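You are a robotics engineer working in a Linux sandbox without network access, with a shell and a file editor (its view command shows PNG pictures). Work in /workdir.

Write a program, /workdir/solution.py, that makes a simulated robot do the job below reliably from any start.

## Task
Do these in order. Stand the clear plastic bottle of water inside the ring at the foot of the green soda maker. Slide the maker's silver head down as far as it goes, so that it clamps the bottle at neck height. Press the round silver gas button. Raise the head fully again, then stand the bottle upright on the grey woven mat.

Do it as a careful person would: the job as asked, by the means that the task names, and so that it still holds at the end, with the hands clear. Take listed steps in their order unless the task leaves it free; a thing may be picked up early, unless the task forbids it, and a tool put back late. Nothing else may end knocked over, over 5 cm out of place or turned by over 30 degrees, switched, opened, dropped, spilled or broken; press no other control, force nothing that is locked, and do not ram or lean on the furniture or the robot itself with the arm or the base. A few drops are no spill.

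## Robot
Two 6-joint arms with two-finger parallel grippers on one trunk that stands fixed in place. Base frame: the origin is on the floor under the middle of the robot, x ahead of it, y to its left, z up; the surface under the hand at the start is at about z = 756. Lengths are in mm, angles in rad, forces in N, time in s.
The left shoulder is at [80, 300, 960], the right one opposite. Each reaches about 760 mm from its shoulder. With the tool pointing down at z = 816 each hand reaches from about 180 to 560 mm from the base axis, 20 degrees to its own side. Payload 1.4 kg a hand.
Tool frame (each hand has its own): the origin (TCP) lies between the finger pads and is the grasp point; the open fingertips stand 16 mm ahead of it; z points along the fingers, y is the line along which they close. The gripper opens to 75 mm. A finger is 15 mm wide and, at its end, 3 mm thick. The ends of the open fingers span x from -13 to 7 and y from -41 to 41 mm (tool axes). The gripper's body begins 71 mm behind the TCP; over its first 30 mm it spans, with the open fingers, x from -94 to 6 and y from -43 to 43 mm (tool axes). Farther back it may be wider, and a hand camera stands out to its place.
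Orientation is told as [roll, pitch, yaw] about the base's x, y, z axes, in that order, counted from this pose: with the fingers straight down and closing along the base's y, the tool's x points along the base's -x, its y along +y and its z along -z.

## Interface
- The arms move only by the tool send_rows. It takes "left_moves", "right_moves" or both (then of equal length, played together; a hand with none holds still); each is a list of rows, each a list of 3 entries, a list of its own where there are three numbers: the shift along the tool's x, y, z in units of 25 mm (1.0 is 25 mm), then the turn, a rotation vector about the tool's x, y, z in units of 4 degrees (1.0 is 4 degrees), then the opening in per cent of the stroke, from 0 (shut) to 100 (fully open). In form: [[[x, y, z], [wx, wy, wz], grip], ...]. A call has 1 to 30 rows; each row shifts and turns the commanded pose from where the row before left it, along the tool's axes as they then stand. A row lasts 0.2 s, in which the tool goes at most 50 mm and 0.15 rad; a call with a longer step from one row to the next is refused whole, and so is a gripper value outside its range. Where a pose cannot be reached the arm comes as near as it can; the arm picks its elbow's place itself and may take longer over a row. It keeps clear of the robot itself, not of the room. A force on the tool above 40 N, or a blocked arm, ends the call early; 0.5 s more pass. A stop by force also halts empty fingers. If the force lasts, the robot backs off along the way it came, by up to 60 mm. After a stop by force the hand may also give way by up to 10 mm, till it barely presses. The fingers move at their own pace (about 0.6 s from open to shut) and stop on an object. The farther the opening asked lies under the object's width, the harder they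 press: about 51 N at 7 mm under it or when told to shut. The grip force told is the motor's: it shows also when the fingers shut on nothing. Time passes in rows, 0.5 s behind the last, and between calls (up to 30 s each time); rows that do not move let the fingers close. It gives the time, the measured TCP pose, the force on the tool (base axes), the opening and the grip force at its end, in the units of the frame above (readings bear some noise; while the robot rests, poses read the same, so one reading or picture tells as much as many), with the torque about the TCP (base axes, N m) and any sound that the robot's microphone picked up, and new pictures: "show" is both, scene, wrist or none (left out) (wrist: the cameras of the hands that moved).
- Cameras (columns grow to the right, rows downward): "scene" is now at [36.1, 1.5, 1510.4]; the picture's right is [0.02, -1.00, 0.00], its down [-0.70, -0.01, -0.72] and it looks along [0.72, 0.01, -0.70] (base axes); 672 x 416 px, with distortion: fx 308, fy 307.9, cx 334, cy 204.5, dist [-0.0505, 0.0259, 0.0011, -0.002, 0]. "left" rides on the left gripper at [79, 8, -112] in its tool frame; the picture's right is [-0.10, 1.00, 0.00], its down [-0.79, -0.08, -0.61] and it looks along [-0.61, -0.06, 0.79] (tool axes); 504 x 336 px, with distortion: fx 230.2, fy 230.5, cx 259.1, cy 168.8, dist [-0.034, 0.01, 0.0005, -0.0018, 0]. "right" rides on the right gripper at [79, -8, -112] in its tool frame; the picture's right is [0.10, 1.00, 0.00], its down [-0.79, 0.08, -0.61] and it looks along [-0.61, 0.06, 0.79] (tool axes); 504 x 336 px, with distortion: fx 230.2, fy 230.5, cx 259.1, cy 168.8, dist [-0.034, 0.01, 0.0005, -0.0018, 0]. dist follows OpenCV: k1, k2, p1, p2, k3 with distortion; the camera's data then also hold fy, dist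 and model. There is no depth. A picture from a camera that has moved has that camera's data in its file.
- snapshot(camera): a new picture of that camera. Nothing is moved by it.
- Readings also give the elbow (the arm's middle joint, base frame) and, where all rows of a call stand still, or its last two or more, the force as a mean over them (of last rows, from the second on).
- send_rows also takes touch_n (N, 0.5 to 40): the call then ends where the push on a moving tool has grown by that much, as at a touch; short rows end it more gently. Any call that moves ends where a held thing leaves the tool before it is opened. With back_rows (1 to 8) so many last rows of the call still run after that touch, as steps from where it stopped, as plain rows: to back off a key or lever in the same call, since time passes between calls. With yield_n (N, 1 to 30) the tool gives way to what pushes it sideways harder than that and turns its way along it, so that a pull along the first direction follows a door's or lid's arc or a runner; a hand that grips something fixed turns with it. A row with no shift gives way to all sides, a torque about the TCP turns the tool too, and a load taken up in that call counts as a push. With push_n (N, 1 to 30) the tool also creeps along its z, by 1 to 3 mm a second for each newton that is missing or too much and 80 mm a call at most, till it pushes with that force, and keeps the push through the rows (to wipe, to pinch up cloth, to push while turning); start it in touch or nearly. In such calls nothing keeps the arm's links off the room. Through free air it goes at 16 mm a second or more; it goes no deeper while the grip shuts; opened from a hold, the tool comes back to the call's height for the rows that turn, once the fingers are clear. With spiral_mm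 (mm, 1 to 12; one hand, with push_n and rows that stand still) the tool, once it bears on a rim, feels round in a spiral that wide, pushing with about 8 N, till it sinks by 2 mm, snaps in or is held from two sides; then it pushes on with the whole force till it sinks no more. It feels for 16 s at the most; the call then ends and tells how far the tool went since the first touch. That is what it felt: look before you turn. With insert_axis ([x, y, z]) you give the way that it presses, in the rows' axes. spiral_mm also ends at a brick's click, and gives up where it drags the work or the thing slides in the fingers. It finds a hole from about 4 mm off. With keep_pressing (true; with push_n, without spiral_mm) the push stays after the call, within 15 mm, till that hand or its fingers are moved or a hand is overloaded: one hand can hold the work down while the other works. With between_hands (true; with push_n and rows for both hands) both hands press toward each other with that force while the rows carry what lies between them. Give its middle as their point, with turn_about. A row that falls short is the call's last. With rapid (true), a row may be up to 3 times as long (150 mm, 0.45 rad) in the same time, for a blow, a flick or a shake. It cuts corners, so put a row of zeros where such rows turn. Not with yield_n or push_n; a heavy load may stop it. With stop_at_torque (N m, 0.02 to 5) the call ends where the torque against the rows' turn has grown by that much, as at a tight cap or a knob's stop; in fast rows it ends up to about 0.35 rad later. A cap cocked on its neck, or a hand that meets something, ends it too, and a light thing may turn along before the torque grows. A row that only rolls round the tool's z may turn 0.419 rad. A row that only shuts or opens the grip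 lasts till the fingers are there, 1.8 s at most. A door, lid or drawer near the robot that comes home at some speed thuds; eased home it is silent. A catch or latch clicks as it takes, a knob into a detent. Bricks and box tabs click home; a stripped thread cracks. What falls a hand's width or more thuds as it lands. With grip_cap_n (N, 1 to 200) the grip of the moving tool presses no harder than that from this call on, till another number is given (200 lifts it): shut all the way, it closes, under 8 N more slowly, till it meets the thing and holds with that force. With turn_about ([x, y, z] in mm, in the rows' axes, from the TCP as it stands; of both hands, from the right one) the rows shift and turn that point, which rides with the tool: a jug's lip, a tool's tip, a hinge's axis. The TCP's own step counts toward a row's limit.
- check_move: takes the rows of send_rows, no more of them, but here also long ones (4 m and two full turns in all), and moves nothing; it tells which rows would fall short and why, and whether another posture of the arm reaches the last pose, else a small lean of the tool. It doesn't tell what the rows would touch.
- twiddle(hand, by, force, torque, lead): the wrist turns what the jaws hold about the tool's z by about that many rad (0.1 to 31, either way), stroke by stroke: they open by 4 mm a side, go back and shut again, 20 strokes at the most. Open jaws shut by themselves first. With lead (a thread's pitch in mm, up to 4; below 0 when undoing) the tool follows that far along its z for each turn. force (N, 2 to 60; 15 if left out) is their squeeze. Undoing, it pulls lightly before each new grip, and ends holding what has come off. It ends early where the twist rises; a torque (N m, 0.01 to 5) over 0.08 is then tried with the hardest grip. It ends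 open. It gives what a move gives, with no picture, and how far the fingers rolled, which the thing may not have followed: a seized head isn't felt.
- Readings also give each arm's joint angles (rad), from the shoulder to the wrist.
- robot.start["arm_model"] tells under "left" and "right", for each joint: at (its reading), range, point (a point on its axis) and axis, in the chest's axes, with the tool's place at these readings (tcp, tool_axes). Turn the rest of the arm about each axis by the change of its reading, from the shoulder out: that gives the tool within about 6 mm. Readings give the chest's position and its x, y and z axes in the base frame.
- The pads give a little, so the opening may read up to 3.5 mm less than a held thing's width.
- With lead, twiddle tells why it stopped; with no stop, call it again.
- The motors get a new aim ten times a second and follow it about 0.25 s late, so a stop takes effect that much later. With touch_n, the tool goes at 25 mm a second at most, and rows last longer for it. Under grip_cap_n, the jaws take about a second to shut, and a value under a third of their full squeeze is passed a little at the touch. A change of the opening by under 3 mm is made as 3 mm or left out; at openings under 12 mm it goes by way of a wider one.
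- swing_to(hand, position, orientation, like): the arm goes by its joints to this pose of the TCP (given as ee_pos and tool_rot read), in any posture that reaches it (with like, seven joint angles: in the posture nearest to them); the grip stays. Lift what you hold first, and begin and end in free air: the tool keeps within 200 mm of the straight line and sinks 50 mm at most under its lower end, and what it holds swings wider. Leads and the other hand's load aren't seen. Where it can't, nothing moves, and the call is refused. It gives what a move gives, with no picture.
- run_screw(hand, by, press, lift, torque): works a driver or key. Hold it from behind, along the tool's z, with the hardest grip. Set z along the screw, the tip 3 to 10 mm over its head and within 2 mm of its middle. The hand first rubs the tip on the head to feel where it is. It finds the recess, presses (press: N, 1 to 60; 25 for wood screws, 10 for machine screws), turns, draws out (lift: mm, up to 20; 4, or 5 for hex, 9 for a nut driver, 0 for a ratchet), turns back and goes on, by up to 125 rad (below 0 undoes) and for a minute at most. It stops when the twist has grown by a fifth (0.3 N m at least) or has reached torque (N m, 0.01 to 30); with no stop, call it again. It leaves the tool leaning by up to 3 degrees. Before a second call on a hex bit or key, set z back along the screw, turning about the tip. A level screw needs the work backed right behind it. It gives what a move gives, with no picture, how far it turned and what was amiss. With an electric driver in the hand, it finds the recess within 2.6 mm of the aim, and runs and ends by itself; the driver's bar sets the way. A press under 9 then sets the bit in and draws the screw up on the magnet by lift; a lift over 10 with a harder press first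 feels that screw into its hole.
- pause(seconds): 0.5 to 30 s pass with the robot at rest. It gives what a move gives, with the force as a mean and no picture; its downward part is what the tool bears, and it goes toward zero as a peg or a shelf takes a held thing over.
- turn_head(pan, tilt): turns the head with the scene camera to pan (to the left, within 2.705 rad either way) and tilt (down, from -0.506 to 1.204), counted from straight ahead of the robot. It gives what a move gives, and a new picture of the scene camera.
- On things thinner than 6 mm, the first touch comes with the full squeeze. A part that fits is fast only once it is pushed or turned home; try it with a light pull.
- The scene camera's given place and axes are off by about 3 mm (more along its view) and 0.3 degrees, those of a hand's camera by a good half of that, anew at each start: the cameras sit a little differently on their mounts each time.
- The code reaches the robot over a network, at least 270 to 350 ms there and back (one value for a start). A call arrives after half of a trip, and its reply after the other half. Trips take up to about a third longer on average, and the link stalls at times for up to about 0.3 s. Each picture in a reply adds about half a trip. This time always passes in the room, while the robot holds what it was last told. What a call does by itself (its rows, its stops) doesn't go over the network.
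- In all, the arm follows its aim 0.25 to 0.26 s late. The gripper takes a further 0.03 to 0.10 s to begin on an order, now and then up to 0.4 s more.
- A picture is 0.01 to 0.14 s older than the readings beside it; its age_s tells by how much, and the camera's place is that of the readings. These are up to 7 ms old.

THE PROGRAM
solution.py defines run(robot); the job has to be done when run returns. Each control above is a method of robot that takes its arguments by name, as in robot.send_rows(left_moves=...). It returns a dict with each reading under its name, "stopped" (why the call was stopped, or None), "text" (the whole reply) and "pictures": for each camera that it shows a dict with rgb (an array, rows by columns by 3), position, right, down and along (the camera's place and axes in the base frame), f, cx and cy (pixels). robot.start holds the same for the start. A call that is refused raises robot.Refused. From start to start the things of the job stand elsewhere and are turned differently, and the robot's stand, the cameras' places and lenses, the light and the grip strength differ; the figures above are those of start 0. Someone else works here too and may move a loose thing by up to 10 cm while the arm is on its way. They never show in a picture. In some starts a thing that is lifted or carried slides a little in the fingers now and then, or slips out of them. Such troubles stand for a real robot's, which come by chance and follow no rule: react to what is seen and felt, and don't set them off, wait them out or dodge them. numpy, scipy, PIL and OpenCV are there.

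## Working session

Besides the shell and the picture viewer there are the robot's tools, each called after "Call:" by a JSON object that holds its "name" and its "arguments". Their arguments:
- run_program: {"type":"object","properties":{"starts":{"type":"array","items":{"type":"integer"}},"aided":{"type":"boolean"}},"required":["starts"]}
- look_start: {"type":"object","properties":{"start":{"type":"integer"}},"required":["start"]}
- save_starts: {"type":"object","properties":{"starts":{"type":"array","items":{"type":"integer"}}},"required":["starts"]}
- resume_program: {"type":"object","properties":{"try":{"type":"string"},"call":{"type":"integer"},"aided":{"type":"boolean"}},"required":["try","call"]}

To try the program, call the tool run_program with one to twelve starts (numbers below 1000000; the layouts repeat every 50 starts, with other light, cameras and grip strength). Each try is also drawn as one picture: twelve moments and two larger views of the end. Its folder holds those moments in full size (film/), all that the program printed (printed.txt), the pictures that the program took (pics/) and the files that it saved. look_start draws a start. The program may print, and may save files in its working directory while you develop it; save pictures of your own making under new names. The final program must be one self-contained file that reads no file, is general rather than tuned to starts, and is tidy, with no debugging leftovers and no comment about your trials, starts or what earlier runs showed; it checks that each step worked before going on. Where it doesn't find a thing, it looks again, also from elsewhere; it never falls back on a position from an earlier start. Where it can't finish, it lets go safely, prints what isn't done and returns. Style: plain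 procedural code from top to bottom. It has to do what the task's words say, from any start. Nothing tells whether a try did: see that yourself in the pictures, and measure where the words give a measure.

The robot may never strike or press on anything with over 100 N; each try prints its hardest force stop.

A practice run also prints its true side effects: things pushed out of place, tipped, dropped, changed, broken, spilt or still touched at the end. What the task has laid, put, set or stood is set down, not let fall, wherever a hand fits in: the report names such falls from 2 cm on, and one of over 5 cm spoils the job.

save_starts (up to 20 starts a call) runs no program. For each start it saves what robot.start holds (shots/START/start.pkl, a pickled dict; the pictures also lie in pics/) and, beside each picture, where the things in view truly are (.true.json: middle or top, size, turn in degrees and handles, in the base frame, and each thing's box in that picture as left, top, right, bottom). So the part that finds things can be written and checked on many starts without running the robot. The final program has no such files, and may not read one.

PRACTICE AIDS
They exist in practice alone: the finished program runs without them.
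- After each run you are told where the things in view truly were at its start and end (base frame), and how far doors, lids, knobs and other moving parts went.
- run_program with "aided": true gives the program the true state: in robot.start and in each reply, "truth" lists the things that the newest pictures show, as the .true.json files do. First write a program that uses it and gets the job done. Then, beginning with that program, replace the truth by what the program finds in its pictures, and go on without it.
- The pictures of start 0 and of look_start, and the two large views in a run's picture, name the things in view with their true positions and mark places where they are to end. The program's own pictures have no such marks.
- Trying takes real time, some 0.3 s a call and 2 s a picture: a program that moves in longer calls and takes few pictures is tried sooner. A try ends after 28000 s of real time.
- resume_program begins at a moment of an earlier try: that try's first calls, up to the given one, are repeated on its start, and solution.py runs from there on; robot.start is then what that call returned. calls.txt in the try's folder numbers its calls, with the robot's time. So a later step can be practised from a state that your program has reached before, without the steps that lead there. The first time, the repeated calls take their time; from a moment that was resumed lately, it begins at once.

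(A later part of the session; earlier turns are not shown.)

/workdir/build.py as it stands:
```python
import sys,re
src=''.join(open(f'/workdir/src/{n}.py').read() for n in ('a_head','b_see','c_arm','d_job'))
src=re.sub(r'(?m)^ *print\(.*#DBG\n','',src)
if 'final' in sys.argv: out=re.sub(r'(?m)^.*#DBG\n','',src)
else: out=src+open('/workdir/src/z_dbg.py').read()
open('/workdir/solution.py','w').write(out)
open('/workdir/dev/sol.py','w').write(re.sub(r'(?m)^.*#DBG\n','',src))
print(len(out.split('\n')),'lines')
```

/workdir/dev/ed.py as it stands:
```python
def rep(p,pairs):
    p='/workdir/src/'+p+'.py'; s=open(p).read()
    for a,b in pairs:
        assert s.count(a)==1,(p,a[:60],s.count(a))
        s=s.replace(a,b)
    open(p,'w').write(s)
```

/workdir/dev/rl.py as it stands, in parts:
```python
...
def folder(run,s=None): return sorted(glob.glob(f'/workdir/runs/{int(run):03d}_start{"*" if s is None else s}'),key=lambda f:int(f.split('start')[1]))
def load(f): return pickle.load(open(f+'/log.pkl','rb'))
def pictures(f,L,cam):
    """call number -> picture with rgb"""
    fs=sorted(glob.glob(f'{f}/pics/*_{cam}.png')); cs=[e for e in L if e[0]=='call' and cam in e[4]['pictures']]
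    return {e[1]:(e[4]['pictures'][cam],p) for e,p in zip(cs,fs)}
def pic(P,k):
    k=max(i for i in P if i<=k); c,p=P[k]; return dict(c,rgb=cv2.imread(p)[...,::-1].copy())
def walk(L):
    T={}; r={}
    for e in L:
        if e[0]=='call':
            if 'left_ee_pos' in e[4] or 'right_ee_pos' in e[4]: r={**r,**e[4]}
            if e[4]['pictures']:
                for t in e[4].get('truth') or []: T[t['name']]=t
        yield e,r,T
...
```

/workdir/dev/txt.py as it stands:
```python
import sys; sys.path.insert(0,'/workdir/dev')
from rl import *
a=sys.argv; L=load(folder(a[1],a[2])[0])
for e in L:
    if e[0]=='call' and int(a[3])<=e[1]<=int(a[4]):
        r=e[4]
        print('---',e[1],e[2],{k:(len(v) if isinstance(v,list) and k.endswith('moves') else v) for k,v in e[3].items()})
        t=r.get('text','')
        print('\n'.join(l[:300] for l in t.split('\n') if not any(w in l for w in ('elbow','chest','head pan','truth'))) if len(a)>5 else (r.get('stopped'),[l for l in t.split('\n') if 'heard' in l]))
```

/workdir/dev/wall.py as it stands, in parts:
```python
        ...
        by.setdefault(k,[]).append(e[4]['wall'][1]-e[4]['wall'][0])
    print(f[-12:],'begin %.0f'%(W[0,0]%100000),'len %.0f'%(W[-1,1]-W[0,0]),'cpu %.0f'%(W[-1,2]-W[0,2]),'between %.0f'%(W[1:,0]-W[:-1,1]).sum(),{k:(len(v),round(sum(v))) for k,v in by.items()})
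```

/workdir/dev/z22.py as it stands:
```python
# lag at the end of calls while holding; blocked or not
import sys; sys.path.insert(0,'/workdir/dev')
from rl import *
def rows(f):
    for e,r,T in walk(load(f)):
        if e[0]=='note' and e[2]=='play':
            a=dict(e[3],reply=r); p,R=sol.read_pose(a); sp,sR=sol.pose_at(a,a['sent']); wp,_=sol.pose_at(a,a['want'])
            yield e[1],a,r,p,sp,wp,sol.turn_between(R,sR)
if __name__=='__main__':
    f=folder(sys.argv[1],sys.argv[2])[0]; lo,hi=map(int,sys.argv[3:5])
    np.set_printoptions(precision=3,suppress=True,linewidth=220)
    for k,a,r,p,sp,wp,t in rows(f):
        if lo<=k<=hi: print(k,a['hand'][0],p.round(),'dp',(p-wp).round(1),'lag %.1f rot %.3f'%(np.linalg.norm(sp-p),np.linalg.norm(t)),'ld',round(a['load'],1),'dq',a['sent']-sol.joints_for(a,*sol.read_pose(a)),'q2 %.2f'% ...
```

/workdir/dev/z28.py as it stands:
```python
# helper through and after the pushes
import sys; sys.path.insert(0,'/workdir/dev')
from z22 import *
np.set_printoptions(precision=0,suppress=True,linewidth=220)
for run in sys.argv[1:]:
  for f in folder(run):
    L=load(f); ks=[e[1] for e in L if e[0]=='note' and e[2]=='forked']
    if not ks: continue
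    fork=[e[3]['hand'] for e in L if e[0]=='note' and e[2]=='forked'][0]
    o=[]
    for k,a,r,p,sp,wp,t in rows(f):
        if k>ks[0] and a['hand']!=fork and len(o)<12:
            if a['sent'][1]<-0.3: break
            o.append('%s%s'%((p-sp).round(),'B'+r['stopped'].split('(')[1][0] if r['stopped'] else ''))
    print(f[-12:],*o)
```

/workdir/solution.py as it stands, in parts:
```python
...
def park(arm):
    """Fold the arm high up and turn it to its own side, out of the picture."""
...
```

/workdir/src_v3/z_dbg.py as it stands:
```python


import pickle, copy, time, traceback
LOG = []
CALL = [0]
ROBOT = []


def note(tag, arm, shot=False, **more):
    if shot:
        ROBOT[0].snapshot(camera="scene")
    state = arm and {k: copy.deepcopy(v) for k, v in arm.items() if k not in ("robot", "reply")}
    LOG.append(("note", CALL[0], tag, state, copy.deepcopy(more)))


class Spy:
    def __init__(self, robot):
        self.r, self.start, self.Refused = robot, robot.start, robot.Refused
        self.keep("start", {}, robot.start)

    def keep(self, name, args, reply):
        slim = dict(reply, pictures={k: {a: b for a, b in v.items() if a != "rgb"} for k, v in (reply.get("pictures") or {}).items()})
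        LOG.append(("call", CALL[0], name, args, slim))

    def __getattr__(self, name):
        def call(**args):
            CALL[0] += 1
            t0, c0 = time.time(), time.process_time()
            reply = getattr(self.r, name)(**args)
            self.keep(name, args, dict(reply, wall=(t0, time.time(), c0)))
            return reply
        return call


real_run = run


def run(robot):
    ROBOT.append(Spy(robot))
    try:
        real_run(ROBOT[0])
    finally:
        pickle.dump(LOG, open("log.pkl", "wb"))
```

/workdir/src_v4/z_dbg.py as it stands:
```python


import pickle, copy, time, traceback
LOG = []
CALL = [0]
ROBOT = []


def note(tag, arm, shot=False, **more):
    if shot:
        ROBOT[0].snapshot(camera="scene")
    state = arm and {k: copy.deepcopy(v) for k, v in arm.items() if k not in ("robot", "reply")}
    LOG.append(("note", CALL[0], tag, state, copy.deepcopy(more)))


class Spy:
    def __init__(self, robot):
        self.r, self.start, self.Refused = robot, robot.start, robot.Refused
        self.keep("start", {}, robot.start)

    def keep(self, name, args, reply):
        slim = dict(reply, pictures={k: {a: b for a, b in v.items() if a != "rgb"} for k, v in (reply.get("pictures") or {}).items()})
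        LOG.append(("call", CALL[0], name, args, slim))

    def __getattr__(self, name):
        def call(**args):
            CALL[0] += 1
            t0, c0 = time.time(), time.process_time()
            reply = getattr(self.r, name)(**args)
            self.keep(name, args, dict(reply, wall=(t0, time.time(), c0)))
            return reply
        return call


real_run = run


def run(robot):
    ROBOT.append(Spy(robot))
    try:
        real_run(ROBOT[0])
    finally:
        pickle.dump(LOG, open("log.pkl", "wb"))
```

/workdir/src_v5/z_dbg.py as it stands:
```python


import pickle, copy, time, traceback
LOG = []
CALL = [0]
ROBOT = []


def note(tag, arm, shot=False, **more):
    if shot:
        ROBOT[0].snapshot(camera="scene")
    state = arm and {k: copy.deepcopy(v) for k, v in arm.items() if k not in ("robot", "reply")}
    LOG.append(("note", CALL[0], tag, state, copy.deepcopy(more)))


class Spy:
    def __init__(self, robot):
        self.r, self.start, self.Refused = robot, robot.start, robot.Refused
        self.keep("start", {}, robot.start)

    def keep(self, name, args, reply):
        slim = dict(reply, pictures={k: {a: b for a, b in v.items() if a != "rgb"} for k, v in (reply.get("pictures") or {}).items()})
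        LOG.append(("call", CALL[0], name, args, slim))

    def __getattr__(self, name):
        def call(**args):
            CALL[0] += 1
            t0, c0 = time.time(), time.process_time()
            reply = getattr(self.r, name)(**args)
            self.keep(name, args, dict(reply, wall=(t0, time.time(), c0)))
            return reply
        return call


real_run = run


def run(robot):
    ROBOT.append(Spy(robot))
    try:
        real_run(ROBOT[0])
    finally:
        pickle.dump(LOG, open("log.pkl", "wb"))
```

```bash
cd /workdir; python dev/txt.py 028 417 135 146 v | cut -c1-420; python dev/z28.py 028 | cut -c1-250
```

```text
--- 135 send_rows {'left_moves': 3, 'show': 'none'}
time_s: 261.2
left_ee_pos: [407.9, 308.1, 1002.5]
left_tool_rot: [0.548, -1.557, -0.77]
left_ft_force: [-5.2, -0.5, 2.3]
left_mean force: [-5.65, -0.4, 1.26]
left_torque: [0.07, -0.26, 0.05]
left_width: 42.8
left_grasp_force: 56.0
left_joint angles: [-0.234, -0.4, 0.0, 2.866, -0.881, 1.117, -0.014]
right_ee_pos: [330.7, -576.8, 1303.0]
right_tool_rot: [-2.925, -1.551, 2.129]
right_ft_force: [1.1, -0.8, 1.4]
right_mean force: [0.85, -1.18, 1.24]
right_torque: [-0.05, 0.02, 0.02]
right_width: 0.0
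right_grasp_force: 39.6
right_joint angles: [-0.798, -0.339, 0.0, 1.592, 0.3, 1.567, -0.003]
left joints allow a turn about the tool's z of: [1.92, -1.92]
--- 136 snapshot {'camera': 'scene'}
taken
--- 137 send_rows {'left_moves': 7, 'show': 'none'}
time_s: 263.9
left_ee_pos: [389.0, 317.2, 1036.3]
left_tool_rot: [2.937, -1.435, -3.129]
left_ft_force: [-1.9, 1.5, -8.0]
left_torque: [0.69, 0.97, -0.18]
left_width: 43.2
left_grasp_force: 0.1
left_joint angles: [-0.295, -0.532, 0.0, 2.936, -0.983, 1.086, 0.044]
right_ee_pos: [330.7, -576.8, 1303.0]
right_tool_rot: [-2.927, -1.551, 2.132]
right_ft_force: [1.2, -1.2, 0.2]
right_torque: [-0.03, 0.01, 0.05]
right_width: 0.0
right_grasp_force: 40.1
right_joint angles: [-0.798, -0.339, 0.0, 1.592, 0.3, 1.567, -0.003]
left joints allow a turn about the tool's z of: [1.745, -1.571]
--- 138 send_rows {'left_moves': 2, 'show': 'none'}
time_s: 265.0
left_ee_pos: [385.4, 308.9, 1029.1]
left_tool_rot: [2.93, -1.459, 3.114]
left_ft_force: [-1.0, -1.0, 1.2]
left_torque: [-0.03, 0.13, -0.05]
left_width: 0.0
left_grasp_force: 38.8
left_joint angles: [-0.293, -0.536, 0.0, 2.944, -0.965, 1.04, 0.042]
right_ee_pos: [331.0, -576.6, 1302.8]
right_tool_rot: [-2.888, -1.552, 2.095]
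right_ft_force: [0.0, -0.2, 0.3]
right_torque: [0.02, 0.02, -0.01]
right_width: 0.0
right_grasp_force: 39.6
right_joint angles: [-0.798, -0.339, 0.0, 1.592, 0.3, 1.567, -0.005]
left joints allow a turn about the tool's z of: [1.222, -1.745]
stopped in row 1 (left hand): the held thing left the tool; the commanded pose is now the measured one
--- 139 send_rows {'left_moves': 2, 'show': 'none'}
time_s: 266.3
left_ee_pos: [385.6, 309.1, 1030.3]
left_tool_rot: [2.92, -1.454, 3.126]
left_ft_force: [-1.0, -1.1, 1.0]
left_mean force: [-1.52, -0.58, 0.73]
left_torque: [-0.06, 0.11, -0.06]
left_width: 0.0
left_grasp_force: 38.3
left_joint angles: [-0.293, -0.536, 0.0, 2.944, -0.97, 1.042, 0.042]
right_ee_pos: [331.0, -576.7, 1302.8]
right_tool_rot: [-2.896, -1.552, 2.103]
right_ft_force: [0.0, 0.6, 0.7]
right_mean force: [-0.06, 0.19, 0.08]
right_torque: [-0.04, -0.04, -0.03]
right_width: 0.0
right_grasp_force: 39.4
right_joint angles: [-0.798, -0.339, 0.0, 1.592, 0.3, 1.567, -0.005]
left joints allow a turn about the tool's z of: [1.222, -1.745]
--- 140 send_rows {'left_moves': 3, 'show': 'none'}
time_s: 268.5
left_ee_pos: [385.9, 309.7, 1032.3]
left_tool_rot: [2.893, -1.443, -3.129]
left_ft_force: [0.6, 1.3, -1.1]
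left_mean force: [0.38, -0.04, -0.9]
left_torque: [-0.02, -0.02, -0.04]
left_width: 74.7
left_grasp_force: 0.1
left_joint angles: [-0.293, -0.534, 0.0, 2.944, -0.983, 1.044, 0.04]
right_ee_pos: [331.0, -576.7, 1302.8]
right_tool_rot: [-2.896, -1.552, 2.103]
right_ft_force: [0.0, -0.4, 0.4]
right_mean force: [-0.05, -0.08, 0.1]
right_torque: [0.0, 0.03, 0.02]
right_width: 0.0
right_grasp_force: 39.6
right_joint angles: [-0.798, -0.339, 0.0, 1.592, 0.3, 1.567, -0.005]
left joints allow a turn about the tool's z of: [1.222, -1.745]
--- 141 send_rows {'left_moves': 4, 'show': 'none'}
time_s: 270.1
left_ee_pos: [348.1, 321.5, 1032.8]
left_tool_rot: [2.854, -1.431, -3.086]
left_ft_force: [5.7, -1.0, 0.2]
left_torque: [0.11, -0.14, 0.07]
left_width: 74.7
left_grasp_force: 0.0
left_joint angles: [-0.454, -0.785, 0.0, 3.026, -0.843, 0.89, 0.07]
right_ee_pos: [331.0, -576.7, 1302.8]
right_tool_rot: [-2.897, -1.552, 2.103]
right_ft_force: [-0.3, 0.8, 0.9]
right_torque: [0.02, 0.02, 0.01]
right_width: 0.0
right_grasp_force: 39.9
right_joint angles: [-0.798, -0.339, 0.0, 1.592, 0.3, 1.567, -0.005]
left joints allow a turn about the tool's z of: [0.349, -1.571]
--- 142 swing_to {'hand': 'left', 'position': [347.23479359590715, 320.87568453713624, 1029.0999999999997], 'orientation': [2.930000000000003, -1.4590000000000003, 3.1139999999999968]}
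time_s: 271.2
left_ee_pos: [346.8, 320.4, 1026.3]
left_tool_rot: [2.934, -1.461, 3.11]
left_ft_force: [2.0, -1.1, -2.2]
left_torque: [0.02, -0.02, 0.0]
left_width: 74.7
left_grasp_force: 0.1
left_joint angles: [-0.459, -0.791, 0.0, 3.026, -0.805, 0.876, 0.068]
right_ee_pos: [331.0, -576.7, 1302.8]
right_tool_rot: [-2.897, -1.552, 2.103]
right_ft_force: [-0.3, -0.2, -0.6]
right_torque: [-0.03, 0.0, -0.01]
right_width: 0.0
right_grasp_force: 39.6
right_joint angles: [-0.798, -0.339, 0.0, 1.592, 0.3, 1.567, -0.005]
--- 143 send_rows {'left_moves': 7, 'show': 'none'}
time_s: 273.4
left_ee_pos: [269.3, 343.6, 1029.8]
left_tool_rot: [2.14, -1.529, -2.384]
left_ft_force: [3.1, 0.9, 1.4]
left_torque: [0.11, -0.03, 0.04]
left_width: 74.7
left_grasp_force: 0.0
left_joint angles: [-1.056, -1.25, 0.0, 2.979, -0.244, 0.272, 0.045]
right_ee_pos: [331.0, -576.7, 1302.8]
right_tool_rot: [-2.897, -1.552, 2.103]
right_ft_force: [0.7, 0.3, 0.1]
right_torque: [-0.01, -0.05, 0.02]
right_width: 0.0
right_grasp_force: 39.7
right_joint angles: [-0.798, -0.339, 0.0, 1.592, 0.3, 1.567, -0.005]
left joints allow a turn about the tool's z of: [0.698, -1.222]
--- 144 send_rows {'left_moves': 5, 'show': 'none'}
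time_s: 275.3
left_ee_pos: [272.0, 346.6, 1129.3]
left_tool_rot: [2.318, -1.543, -2.562]
left_ft_force: [-1.7, 0.3, -4.6]
left_torque: [0.07, -0.08, -0.03]
left_width: 74.7
left_grasp_force: 0.0
left_joint angles: [-1.047, -1.084, 0.0, 2.566, 0.019, 0.281, 0.045]
right_ee_pos: [330.9, -576.7, 1302.8]
right_tool_rot: [-2.897, -1.552, 2.105]
right_ft_force: [-0.2, -0.9, -0.4]
right_torque: [0.0, 0.01, 0.03]
right_width: 0.0
right_grasp_force: 39.2
right_joint angles: [-0.798, -0.339, 0.0, 1.592, 0.3, 1.567, -0.005]
left joints allow a turn about the tool's z of: [2.094, -1.92]
--- 145 send_rows {'left_moves': 9, 'show': 'none'}
time_s: 278.1
left_ee_pos: [250.7, 633.3, 1303.4]
left_tool_rot: [-3.033, -1.547, -2.201]
left_ft_force: [-1.4, -2.9, -6.7]
left_torque: [0.06, -0.11, -0.05]
left_width: 74.7
left_grasp_force: 0.0
left_joint angles: [-1.054, -0.353, 0.0, 1.604, 0.295, 1.564, 0.003]
right_ee_pos: [330.9, -576.7, 1302.8]
right_tool_rot: [-2.897, -1.552, 2.105]
right_ft_force: [-0.9, 0.2, 0.4]
right_torque: [0.0, 0.01, 0.02]
right_width: 0.0
right_grasp_force: 39.7
right_joint angles: [-0.798, -0.339, 0.0, 1.592, 0.3, 1.567, -0.005]
left joints allow a turn about the tool's z of: [1.92, -1.92]
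--- 146 swing_to {'hand': 'left', 'position': [327.9734902514982, 575.8128739745974, 1303.4934401624457], 'orientation': [3.141592653589791, -1.55, -2.341592653589791]}
time_s: 279.4
left_ee_pos: [326.9, 575.8, 1302.3]
left_tool_rot: [-2.868, -1.552, -2.611]
left_ft_force: [-0.5, 1.1, 0.7]
left_torque: [-0.02, 0.02, -0.04]
left_width: 74.7
left_grasp_force: 0.0
left_joint angles: [-0.799, -0.353, 0.0, 1.602, 0.302, 1.576, 0.005]
right_ee_pos: [330.7, -576.9, 1302.8]
right_tool_rot: [-2.897, -1.552, 2.103]
right_ft_force: [0.7, 0.7, -0.6]
right_torque: [0.01, -0.04, -0.02]
right_width: 0.0
right_grasp_force: 39.5
right_joint angles: [-0.798, -0.339, 0.0, 1.592, 0.3, 1.567, -0.005]
028_start124 [ 9. -5. 21.] [10. -5. 21.] [ 9. -5. 21.] [ 9. -5. 21.] [ -3.   2. -10.] [-1. -1. -7.] [ 2. -2. -8.]
028_start125 [ 7. -6. 18.] [ 8. -4. 18.] [ 7. -6. 18.] [ 7. -6. 18.] [ -2.   2. -11.] [ 0. -2. -5.] [ 3.  1. -8.]
028_start126 [ 8. -6. 20.] [ 9. -6. 20.] [ 8. -6. 20.] [ 8. -6. 20.] [ -4.   2. -11.] [-1. -1. -5.] [ 0. -1. -9.]
028_start127 [ 9. -4. 22.] [ 9. -5. 22.] [ 9. -5. 22.] [ 8. -5. 22.] [ -3.   3. -13.] [-1. -1. -6.] [  0.  -2. -10.]
028_start142 [ 9. -7. 20.] [ 9. -7. 20.] [ 9. -5. 19.] [ 9. -7. 20.] [ 9. -6. 19.] [-3.  1. -9.] [-1. -3. -6.] [ 1. -1. -8.]
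028_start145 [10. -7. 25.] [ 9. -8. 25.] [10. -7. 25.] [10. -7. 25.] [10. -7. 25.] [10. -7. 25.] [ 9. -8. 25.] [ -2.   2. -12.] [-1. -2. -6.] [ 1. -2. -8.]
028_start152 [ 9. -8. 22.] [ 9. -8. 21.] [ 9. -8. 22.] [ 9. -7. 21.] [ 9. -7. 21.] [ -4.   0. -12.] [-0. -0. -8.] [ 2. -2. -9.]
028_start164 [ 9. -4. 16.] [10. -3. 17.] [ -3.   2. -11.] [ 0.  0. -6.] [ 2. -1. -8.]
028_start317 [ 6.  8. 26.] [ 4.  9. 25.] [ 5.  8. 26.] [ 4.  9. 25.] [ 4.  9. 25.] [ 4.  9. 25.] [ 4.  8. 25.] [ -1.  -3. -11.] [-3.  0. -8.] [ -1.   3. -11.]
028_start367 [ 6. 10. 26.] [ 6. 10. 26.] [ -0.  -4. -14.] [-0.  2. -7.] [-1.  3. -8.]
028_start417 [ 4. 10. 26.] [ 5.  9. 27.] [ 6.  9. 26.] [ 6.  8. 25.] [ -1.  -4. -12.] [-2. -0. -6.] [ 1.  2. -9.]
028_start467 [ 5. 10. 27.] [ 6. 10. 27.] [ 6. 10. 27.] [ 5. 10. 27.] [ 5. 10. 27.] [ 5. 10. 27.] [ 5.  9. 27.] [ -1.  -4. -14.] [-1.  1. -7.] [ -0.   3. -12.]
```

View /workdir/runs/028_start417/film.png

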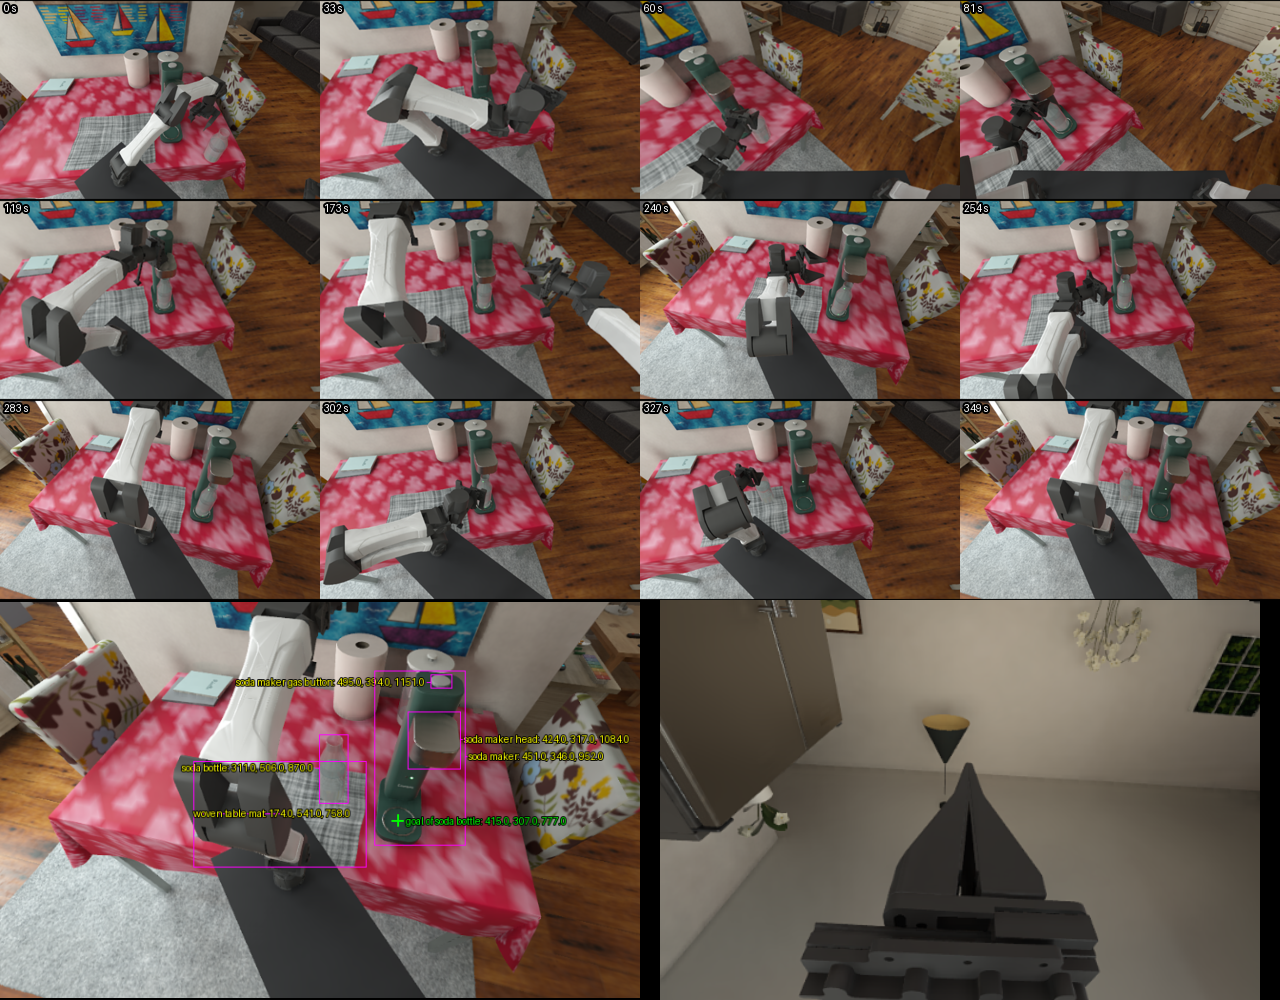

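```bash
cd /workdir; for s in 367 317 467 145; do echo == $s; python dev/rl.py 028 $s push,forked,pressed | cut -c1-220; done; cat dev/z28.py
```

```text
== 367
61 116s push L [ 414.  315. 1087.] force=12 gone=28.80 clicked=True stop=None hp=[]
72 138s pressed L [ 480.  391. 1163.] clicked=True stop=None
73 141s push L [ 482.  392. 1164.] force=15 gone=-0.90 clicked=True stop=None hp=[]
100 199s forked L [ 418.  351. 1025.]
102 204s push L [ 418.  350. 1060.] force=18 gone=18.97 clicked=False stop=None hp=[array([410.7, 238.9, 790. ])]
103 208s push L [ 419.  350. 1080.] force=18 gone=38.47 clicked=True stop=None hp=[array([411. , 238.7, 790.3])]
== 317
56 100s push L [ 420.  321. 1119.] force=12 gone=-2.92 clicked=False stop=None hp=[]
57 103s push L [ 420.  321. 1119.] force=15 gone=-2.92 clicked=False stop=None hp=[]
58 106s push L [ 420.  320. 1119.] force=18 gone=-2.92 clicked=False stop=None hp=[]
59 110s push L [ 420.  321. 1119.] force=21 gone=-2.72 clicked=False stop=None hp=[]
60 113s push L [ 415.  321. 1089.] force=24 gone=27.08 clicked=True stop=None hp=[]
71 133s pressed L [ 480.  399. 1163.] clicked=True stop=None
72 137s push L [ 481.  398. 1165.] force=15 gone=-1.72 clicked=True stop=None hp=[]
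99 191s forked L [ 418.  358. 1025.]
101 196s push L [ 417.  358. 1044.] force=18 gone=2.27 clicked=False stop=None hp=[array([411.8, 244.3, 790.2])]
102 200s push L [ 418.  357. 1044.] force=21 gone=2.37 clicked=False stop=None hp=[array([410.2, 245.2, 790. ])]
103 203s push L [ 418.  358. 1044.] force=24 gone=2.57 clicked=False stop=None hp=[array([411.3, 244.2, 790.4])]
104 207s push L [ 417.  359. 1046.] force=27 gone=4.77 clicked=False stop=None hp=[array([410. , 245.3, 790.1])]
105 212s push L [ 419.  357. 1063.] force=30 gone=21.77 clicked=False stop=None hp=[array([410. , 245. , 789.8])]
106 216s push L [ 417.  358. 1081.] force=30 gone=39.77 clicked=False stop=None hp=[array([409.8, 244.5, 789.8])]
107 221s push L [ 417.  357. 1097.] force=30 gone=55.47 clicked=True stop=None hp=[array([409.8, 243.8, 789.3])]
== 467
62 112s push L [ 423.  324. 1120.] force=12 gone=-4.00 clicked=False stop=None hp=[]
63 115s push L [ 421.  323. 1120.] force=15 gone=-4.40 clicked=False stop=None hp=[]
64 119s push L [ 421.  323. 1120.] force=18 gone=-4.40 clicked=False stop=None hp=[]
65 122s push L [ 416.  322. 1095.] force=21 gone=20.60 clicked=False stop=None hp=[]
66 126s push L [ 415.  322. 1068.] force=21 gone=47.80 clicked=True stop=None hp=[]
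76 147s pressed L [ 482.  401. 1164.] clicked=True stop=None
77 150s push L [ 483.  401. 1166.] force=15 gone=-2.80 clicked=True stop=None hp=[]
104 208s forked L [ 420.  359. 1027.]
106 213s push L [ 420.  359. 1043.] force=18 gone=1.66 clicked=False stop=None hp=[array([412.8, 247.8, 791.2])]
107 217s push L [ 420.  358. 1043.] force=21 gone=1.76 clicked=False stop=None hp=[array([413.2, 247. , 791.2])]
108 220s push L [ 420.  359. 1043.] force=24 gone=2.06 clicked=False stop=None hp=[array([413.1, 247. , 791.3])]
109 224s push L [ 419.  359. 1045.] force=27 gone=3.36 clicked=False stop=None hp=[array([412.4, 247.3, 791.2])]
110 229s push L [ 420.  359. 1061.] force=30 gone=19.36 clicked=False stop=None hp=[array([412.2, 247.4, 791.3])]
111 234s push L [ 420.  359. 1079.] force=30 gone=37.96 clicked=False stop=None hp=[array([412.4, 247.4, 791.5])]
112 238s push L [ 420.  359. 1096.] force=30 gone=54.76 clicked=True stop=None hp=[array([412.5, 246.8, 790.8])]
== 145
67 111s push R [ 531. -121. 1114.] force=12 gone=1.78 clicked=False stop=None hp=[]
68 114s push R [ 530. -122. 1114.] force=15 gone=1.68 clicked=False stop=None hp=[]
69 118s push R [ 529. -121. 1114.] force=18 gone=2.08 clicked=False stop=None hp=[]
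70 121s push R [ 530. -121. 1114.] force=21 gone=2.18 clicked=False stop=None hp=[]
71 125s push R [ 528. -123. 1083.] force=24 gone=32.98 clicked=True stop=None hp=[]
81 145s pressed R [ 628. -132. 1160.] clicked=True stop=None
82 148s push R [ 626. -132. 1163.] force=15 gone=0.38 clicked=True stop=None hp=[]
107 202s forked R [ 554. -147. 1028.]
109 208s push R [ 555. -148. 1046.] force=18 gone=5.24 clicked=False stop=None hp=[array([564.2, -70.1, 790.1])]
110 212s push R [ 556. -149. 1047.] force=21 gone=6.04 clicked=False stop=None hp=[array([563.3, -71.4, 789.9])]
111 215s push R [ 555. -149. 1047.] force=24 gone=5.94 clicked=False stop=None hp=[array([564.2, -70.6, 790.2])]
112 220s push R [ 555. -148. 1047.] force=27 gone=5.64 clicked=False stop=None hp=[array([564.3, -70.3, 790.3])]
113 224s push R [ 555. -148. 1050.] force=30 gone=8.34 clicked=False stop=None hp=[array([563.9, -70.6, 790.1])]
114 228s push R [ 551. -149. 1074.] force=33 gone=32.94 clicked=False stop=None hp=[array([563.7, -70.9, 790.2])]
115 233s push R [ 553. -148. 1095.] force=33 gone=53.94 clicked=True stop=None hp=[array([563.1, -71.2, 789.9])]
# helper through and after the pushes
import sys; sys.path.insert(0,'/workdir/dev')
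from z22 import *
np.set_printoptions(precision=0,suppress=True,linewidth=220)
for run in sys.argv[1:]:
  for f in folder(run):
    L=load(f); ks=[e[1] for e in L if e[0]=='note' and e[2]=='forked']
    if not ks: continue
    fork=[e[3]['hand'] for e in L if e[0]=='note' and e[2]=='forked'][0]
    o=[]
    for k,a,r,p,sp,wp,t in rows(f):
        if k>ks[0] and a['hand']!=fork and len(o)<12:
            if a['sent'][1]<-0.3: break
            o.append('%s%s'%((p-sp).round(),'B'+r['stopped'].split('(')[1][0] if r['stopped'] else ''))
    print(f[-12:],*o)
```

```bash
cd /workdir; cat dev/z12.py; python dev/z12.py 024 025 026 027 028 2>&1 | cut -c1-250; ls runs | sed 's/_start.*//' | sort | uniq -c | tr '\n' ' '
```

```text
import sys,glob; sys.path.insert(0,'/workdir/dev')
from rl import *
for f in sorted(glob.glob('/workdir/runs/0*')):
    try: L=load(f)
    except Exception as ex: continue
    if not isinstance(L,list) or not L or not isinstance(L[0],tuple): continue
    step=None; n=0; ev=[]; last=None
    for e in L:
        if e[0]=='note' and e[2]=='step': step=e[4]['name']
        if e[0]=='note' and e[2]=='taken': n+=1; last=e[1]
        if e[0]=='call' and 'left the tool' in str(e[4].get('stopped')): ev.append((e[1],step,n,last,e[4]['stopped'][:20]))
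    if n: print(f.split('/')[-1],n,ev)
013_start0 4 []
014_start0 2 []
014_start3 2 []
021_start51 2 []
021_start52 2 []
021_start54 2 []
021_start55 2 []
021_start56 3 []
021_start57 2 []
021_start58 3 [(133, 'stand the bottle on the mat', 2, 132, 'stopped in row 7 (ri')]
021_start59 2 []
021_start60 2 []
021_start61 2 []
021_start62 2 []
023_start103 2 []
023_start56 3 [(126, 'stand the bottle on the mat', 2, 125, 'stopped in row 7 (ri')]
023_start61 2 []
023_start67 1 []
023_start71 2 []
023_start82 2 []
023_start85 3 [(143, 'stand the bottle on the mat', 2, 142, 'stopped in row 7 (le')]
023_start90 2 []
023_start92 2 []
023_start93 2 []
023_start95 2 []
023_start98 2 []
026_start104 2 []
026_start105 2 []
026_start106 2 []
026_start107 2 []
026_start108 3 [(26, 'stand the bottle in the ring', 1, 24, 'stopped in row 1 (ri')]
026_start109 2 []
026_start110 2 []
026_start111 2 []
026_start112 2 []
026_start113 4 [(29, 'stand the bottle in the ring', 1, 24, 'stopped in row 7 (ri'), (69, 'stand the bottle in the ring', 2, 53, 'stopped in row 8 (ri')]
026_start114 2 []
026_start115 1 []
027_start116 2 []
027_start117 5 [(25, 'stand the bottle in the ring', 1, 24, 'stopped in row 7 (le')]
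027_start118 2 []
027_start119 2 []
027_start120 2 []
027_start121 2 []
027_start122 3 [(132, 'stand the bottle on the mat', 2, 131, 'stopped in row 7 (le')]
027_start123 4 [(142, 'stand the bottle on the mat', 2, 138, 'stopped in row 6 (ri')]
027_start165 2 []
027_start167 3 []
027_start217 3 []
027_start267 1 []
028_start124 2 []
028_start125 2 []
028_start126 2 []
028_start127 2 []
028_start142 2 []
028_start145 2 []
028_start152 2 []
028_start164 2 []
028_start317 2 []
028_start367 2 []
028_start417 3 [(138, 'stand the bottle on the mat', 2, 136, 'stopped in row 1 (le')]
028_start467 2 []
      1 002       1 005       1 006       1 007       1 008       1 009       1 010       1 011      12 012       1 013       2 014       1 015       1 016       1 017       1 018      12 019      12 020      12 021       1 022      12 023       1 024       1 025      12 026      12 027      12 028 
```

```bash
cd /workdir; cat > dev/z31.py <<'EOF'
# bottle checks before a take
import sys; sys.path.insert(0,'/workdir/dev')
from rl import *
for run in sys.argv[1:]:
  for f in folder(run):
    L=load(f); o=[]; cur=[]
    for e in L:
        if e[0]!='note': continue
        if e[2]=='plan' : cur=[]
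        if e[2]=='bottle': cur.append(('-' if e[4]['foot'] is None else '')+'%.2f'%e[4]['score'])
        if e[2]=='taken': o.append(' '.join(cur)); cur=[]
    print(f[-12:],' | '.join(o))
EOF
python dev/z31.py 026 027 028
```

```text
026_start104 0.56 0.55 | 0.52 0.51
026_start105 0.52 0.51 | 0.46 0.46
026_start106 0.63 0.64 | 0.47 0.47
026_start107 0.60 0.60 | 0.46 0.45
026_start108 0.65 0.65 | 0.66 0.65 | 0.50 0.50
026_start109 0.63 0.63 | 0.51 0.51
026_start110 0.66 0.64 | 0.52 0.51
026_start111 0.60 0.58 | 0.56 0.54
026_start112 0.51 0.50 | 0.55 0.55
026_start113 0.63 0.63 | 0.61 0.61 | 0.36 0.36 | 0.51 0.50
026_start114 0.53 0.53 | 0.48 0.47
026_start115 0.51 0.50
027_start116 0.51 0.49 | 0.45 0.45
027_start117 -0.22 -0.27 | -0.24 -0.28 | -0.28 -0.28 | -0.29 -0.29 | 0.48 0.47
027_start118 0.54 0.54 | 0.43 0.42
027_start119 0.59 0.58 | 0.51 0.52
027_start120 0.52 0.51 | 0.49 0.50
027_start121 0.60 0.58 | 0.48 0.48
027_start122 0.64 0.63 | 0.52 0.52 | 0.51 0.50
027_start123 0.46 0.46 | 0.52 0.52 | 0.34 0.35 | 0.37 0.37
027_start165 0.54 0.54 | 0.52 0.52
027_start167 -0.13 -0.30 | 0.33 -0.32 | -0.30 -0.31
027_start217 0.65 0.64 | 0.59 0.59 | 0.63 0.63
027_start267 -0.12 -0.31
028_start124 0.61 0.61 | 0.50 0.49
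028_start125 0.64 0.62 | 0.51 0.51
028_start126 0.51 0.50 | 0.48 0.48
028_start127 0.61 0.61 | 0.51 0.50
028_start142 0.54 0.53 | 0.47 0.47
028_start145 0.63 0.62 | 0.49 0.49
028_start152 0.56 0.56 | 0.51 0.51
028_start164 0.48 0.48 | 0.46 0.45
028_start317 -0.10 -0.28 | -0.32 -0.32
028_start367 -0.19 -0.25 | 0.37 -0.32
028_start417 -0.13 -0.24 | 0.49 0.48 | 0.40 -0.33
028_start467 -0.22 0.34 | 0.38 0.34
```

```bash
cd /workdir/dev; cat > /tmp/e1.py <<'EOF'
from ed import rep
rep('d_job',[
('''def bottle_onto_mat(robot, arms, world):
''','''def bottle_onto_mat(robot, arms, world):
    for arm in arms:
        park(arm)
'''),
])
EOF
PYTHONPATH=. python /tmp/e1.py; cd ..; python build.py final; awk 'length>120{print FILENAME":"NR": "length": "$0}' solution.py; python - <<'EOF'
import ast,re
src=open('/workdir/solution.py').read(); t=ast.parse(src)
names=[n.name for n in t.body if isinstance(n,ast.FunctionDef)]
for n in t.body:
    if isinstance(n,ast.Assign):
        for x in ast.walk(n.targets[0]):
            if isinstance(x,ast.Name): names.append(x.id)
print('unused',[n for n in names if len(re.findall(r'\b'+n+r'\b',src))<2])
for f in [n for n in t.body if isinstance(n,ast.FunctionDef)]:
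    st={x.id for x in ast.walk(f) if isinstance(x,ast.Name) and isinstance(x.ctx,ast.Store)}|{a.arg for a in f.args.args}
    ld={x.id for x in ast.walk(f) if isinstance(x,ast.Name) and isinstance(x.ctx,ast.Load)}
    if st-ld-{'_'}: print(f.name,st-ld-{'_'})
    sh=st&set(names)
    if sh: print(' shadows',f.name,sh)
EOF
```

```text
1171 lines
solution.py:110: 121:         field = field + sum(s * s for s in slopes) / (cv2.dilate(energy, np.ones((3, 3))) + 3 * np.median(energy) + 1e-6)
solution.py:231: 136:     count, labels, stats, _ = cv2.connectedComponentsWithStats(cv2.morphologyEx(mask.astype(np.uint8), cv2.MORPH_OPEN, np.ones((3, 3))))
solution.py:364: 123:     bend = np.arccos(np.clip((ahead ** 2 + above ** 2 - UPPER_ARM ** 2 - FOREARM ** 2) / (2 * UPPER_ARM * FOREARM), -1, 1))
solution.py:381: 126:     return np.array(reply[hand + "_ee_pos"]), Rotation.from_euler("xyz", reply[hand + "_tool_rot"]).as_matrix() @ FINGERS_DOWN
solution.py:504: 124:     poses = [(start + (position - start) * s, start_rotation @ turn_by(turn * s)) for s in np.linspace(0, 1, count + 1)[1:]]
solution.py:512: 131:         if np.linalg.norm(position - goal) < within and np.linalg.norm(turn_between(rotation, goal_rotation)) < within * 0.7 * DEG:
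solution.py:563: 133:     return np.r_[position[:2], max(position[2], SAFE_HEIGHT)], turn_by(excess * heading(azimuth_of(rotation) - np.pi / 2)) @ rotation
solution.py:601: 137:     core = on_maker(maker, np.clip(x, middle - length + radius, middle + length - radius), np.clip(y, radius - width, width - radius), 0)
solution.py:662: 122:     world["bottle"] = look_for(robot, "the bottle", lambda picture: refind_bottle(picture, world), world["maker"]["seat"])
solution.py:684: 129:     shift, rotation, score = fit_outline(view, field, np.vstack(outlines), true_pose(arm)[0], [reach] * 3 + [angle] * 3, samples)
solution.py:692: 123:     for blur, *search in [(2.0, 18, 0.07, 60000)] * (not arm["sighted"]) + [(1.0, 7, 0.03, 15000), (0.8, 2.5, 0.01, 3000)]:
solution.py:710: 123:         if sight(arm, snapshot(arm["robot"], arm["hand"]), maker, foot) and np.linalg.norm(arm["shift"] - before) < within:
solution.py:717: 122:     x, y, _ = ((point - np.outer(np.arange(0, 300, 30), heading(azimuth)) - maker["seat"]) @ turn_by(UP * maker["yaw"])).T
solution.py:726: 121: def best_approach(arm, maker, point, dip, back, load=0.0, shove=0.0, roll=0.0, slant=45, leeway=25, lower=0, avoid=None):
solution.py:735: 137:             reach = min(strain(arm, stand_off, rotation), strain(arm, stand_off, dipped) + 1) + strain(arm, point, rotation, load, shove)
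solution.py:798: 136:     return best_approach(arm, maker, maker["seat"] + UP * (NECK + HOVER), dip / 2 - LEAN, 0, BOTTLE_WEIGHT, leeway=35, avoid=hiding)[:2]
solution.py:812: 121:     for position, within, seen in ((stand_off, 14, None if in_maker else foot), (neck - 22 * heading(azimuth), 8, foot)):
solution.py:833: 130:     shift, rotation, score = fit_outline(view, edge_field(picture, 0.8, 9), outline, foot + NECK * axis, [2, 2, 5, 0.03, 0.03, 0])
solution.py:844: 121:     count = int(max(np.hypot(*(last - first)[:2] * [1, abs(ends).mean()]) / 14, abs(azimuth - start_azimuth) / 0.06)) + 2
solution.py:865: 129:     for (leaving, first), (entering, last) in itertools.product(gates(maker, start, start_azimuth), gates(maker, goal, azimuth)):
solution.py:868: 131:             cost = leaving + entering + max(strain(arm, point + UP * NECK, aim(a, 6 * DEG), BOTTLE_WEIGHT) for point, a in way) / 2
solution.py:928: 124:         bear(arm, world["maker"]["seat"] + offset + UP * HOVER, azimuth, np.linalg.norm(offset) < 70, within=min(within, 3))
solution.py:1050: 134:         cost, azimuth, dip = best_approach(arm, maker, tip, 35 * DEG, 70, shove=-18, roll=np.pi / 2, slant=slant, leeway=15, lower=10)
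solution.py:1057: 122:     lookout = np.r_[(position - 125 * heading(azimuth))[:2], SEAT + NECK], aim(azimuth, 18 * DEG, arm["side"] * np.pi / 2)
solution.py:1115: 125:                 cost = off_middle + crowding(maker, neck, azimuth) + strain(arm, neck, aim(azimuth, -4 * DEG), BOTTLE_WEIGHT)
unused ['run']
 shadows fit_outline {'move'}
 shadows joints_for {'swing'}
 shadows push {'travel'}
hiding {'maker'}
check_hold {'rotation'}
ring_error {'seen_axis'}
```

```bash
cd /workdir; cat src/z_dbg.py; cat dev/rl.py; cat dev/ed.py
```

```text
import pickle, copy, time, traceback
LOG = []
CALL = [0]
ROBOT = []


def note(tag, arm, shot=False, **more):
    if shot:
        ROBOT[0].snapshot(camera="scene")
    state = arm and {k: copy.deepcopy(v) for k, v in arm.items() if k not in ("robot", "reply")}
    LOG.append(("note", CALL[0], tag, state, copy.deepcopy(more)))


class Spy:
    def __init__(self, robot):
        self.r, self.start, self.Refused = robot, robot.start, robot.Refused
        self.keep("start", {}, robot.start)

    def keep(self, name, args, reply):
        slim = dict(reply, pictures={k: {a: b for a, b in v.items() if a != "rgb"} for k, v in (reply.get("pictures") or {}).items()})
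        LOG.append(("call", CALL[0], name, args, slim))

    def __getattr__(self, name):
        def call(**args):
            CALL[0] += 1
            t0, c0 = time.time(), time.process_time()
            reply = getattr(self.r, name)(**args)
            self.keep(name, args, dict(reply, wall=(t0, time.time(), c0)))
            return reply
        return call


real_run = run


def run(robot):
    ROBOT.append(Spy(robot))
    try:
        real_run(ROBOT[0])
    finally:
        pickle.dump(LOG, open("log.pkl", "wb"))
import pickle,sys,glob,json,cv2,numpy as np
import sol
from sol import DEG,UP
np.set_printoptions(precision=1,suppress=True,linewidth=220)
def folder(run,s=None): return sorted(glob.glob(f'/workdir/runs/{int(run):03d}_start{"*" if s is None else s}'),key=lambda f:int(f.split('start')[1]))
def load(f): return pickle.load(open(f+'/log.pkl','rb'))
def pictures(f,L,cam):
    """call number -> picture with rgb"""
    fs=sorted(glob.glob(f'{f}/pics/*_{cam}.png')); cs=[e for e in L if e[0]=='call' and cam in e[4]['pictures']]
    return {e[1]:(e[4]['pictures'][cam],p) for e,p in zip(cs,fs)}
def pic(P,k):
    k=max(i for i in P if i<=k); c,p=P[k]; return dict(c,rgb=cv2.imread(p)[...,::-1].copy())
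def walk(L):
    T={}; r={}
    for e in L:
        if e[0]=='call':
            if 'left_ee_pos' in e[4] or 'right_ee_pos' in e[4]: r={**r,**e[4]}
            if e[4]['pictures']:
                for t in e[4].get('truth') or []: T[t['name']]=t
        yield e,r,T
def fmt(v):
    if isinstance(v,dict) and 'seat' in v: return f"{v['seat'][:2]}/{v['yaw']/DEG:.1f}/{v['drop']:.0f}"
    if isinstance(v,tuple): return '('+' '.join(fmt(x) for x in v)+')'
    if isinstance(v,np.ndarray): return str(v) if abs(np.linalg.norm(v)-1)>1e-3 else 'ax'+str(v[:2]/DEG)
    if isinstance(v,(float,np.floating)): return f'{v:.2f}'
    return str(v)[:90]
def show(f,tags=None,lo=0,hi=9999):
    for e,r,T in walk(load(f)):
        if e[0]!='note' or not lo<=e[1]<=hi or (tags and e[2] not in tags) or (not tags and e[2]=='play'): continue
        _,k,tag,a,more=e; o=[k,f"{r['time_s']:.0f}s",tag]
        if a:
            a=dict(a,reply=r); p,R=sol.read_pose(a); wp,wR=sol.pose_at(a,a['want']); h=a['hand']
            o+=[h[0].upper(),(p+a['shift']).round()]
            if tag=='play': o+=['dp',p-wp,'dR',sol.turn_between(wR,R)/DEG,f"ld{a['load']:.1f}",'F',r[h+'_ft_force'],'w',r[h+'_width'],(r['stopped'] or '')[:40]]
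            if tag=='sight': o+=['sh',a['shift'].round(),'tn',sol.turn_between(np.eye(3),a['turn'])/DEG]
        o+=[f'{n}={fmt(v)}' for n,v in more.items() if not(tag=='sight' and n in('maker','foot'))]
        b=T.get('soda bottle'); s=T.get('soda maker bottle seat')
        if tag in('ring','seated','taken','hold','bottle','mat') and b and s: o+=['|TRUE b-s',np.array(b['centre'])[:2]-s['top'][:2],'tilt',b['tilt'],'z',b['foot_top_z'][0]]
        if tag=='maker' and s: o+=['|TRUE',s['top'],s['yaw']+90,T.get('soda maker head',{}).get('now')]
        print(*o)
if __name__=='__main__':
    a=sys.argv; show(folder(a[1],a[2])[0],a[3].split(',') if len(a)>3 and a[3]!='-' else None,*map(int,a[4:]))
def rep(p,pairs):
    p='/workdir/src/'+p+'.py'; s=open(p).read()
    for a,b in pairs:
        assert s.count(a)==1,(p,a[:60],s.count(a))
        s=s.replace(a,b)
    open(p,'w').write(s)
```

```bash
cd /workdir/dev; cat > replay.py <<'EOF'
"""replay.py RUN START...: feed logged replies to ../solution.py (or dev/sol.py) and compare the calls"""
import sys,importlib,io,contextlib,time; sys.path.insert(0,'/workdir/dev')
from rl import *
def flat(a):
    o=[]
    def go(x):
        if isinstance(x,dict): [go(x[k]) for k in sorted(x)]
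        elif isinstance(x,(list,tuple)): [go(v) for v in x]
        elif not isinstance(x,str): o.append(float(x))
    go(a); return np.array(o)
class Stop(BaseException): pass
class R:
    class Refused(Exception): pass
    def __init__(s,f):
        L=load(f); s.P={c:pictures(f,L,c) for c in('scene','left','right')}
        dbg={e[1] for e in L if e[0]=='note' and e[2] in('taken','hold','forked','down')}
        s.C=[e for e in L if e[0]=='call' and e[1] not in dbg]; s.k=0; s.worst=0; s.start=s.rep(s.C[0])
    def rep(s,e): return dict(e[4],pictures={c:pic(s.P[c],e[1]) for c in e[4]['pictures']})
    def __getattr__(s,name):
        def call(**a):
            s.k+=1; e=s.C[s.k]; u,v=flat(a),flat(e[3])
            if name!=e[2] or len(u)!=len(v): raise Stop(f'call {e[1]}: {name} {len(u)} vs {e[2]} {len(v)}')
            if len(u): s.worst=max(s.worst,abs(u-v).max())
            return s.rep(e)
        return call
for st in sys.argv[2:]:
    importlib.reload(sol); r=R(folder(sys.argv[1],st)[0]); t=time.process_time()
    try: sol.run(r); msg='end'
    except Stop as ex: msg=str(ex)
    print(st,msg,r.k,len(r.C)-1,'worst %.2g'%r.worst,'cpu %.0f'%(time.process_time()-t),flush=True)
EOF
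cd ..; python build.py; cd dev; python replay.py 028 126 417
```

```text
1234 lines
126 call 106: send_rows 105 vs turn_head 2 102 141 worst 0 cpu 29
417 call 122: send_rows 105 vs turn_head 2 118 180 worst 0 cpu 38
```

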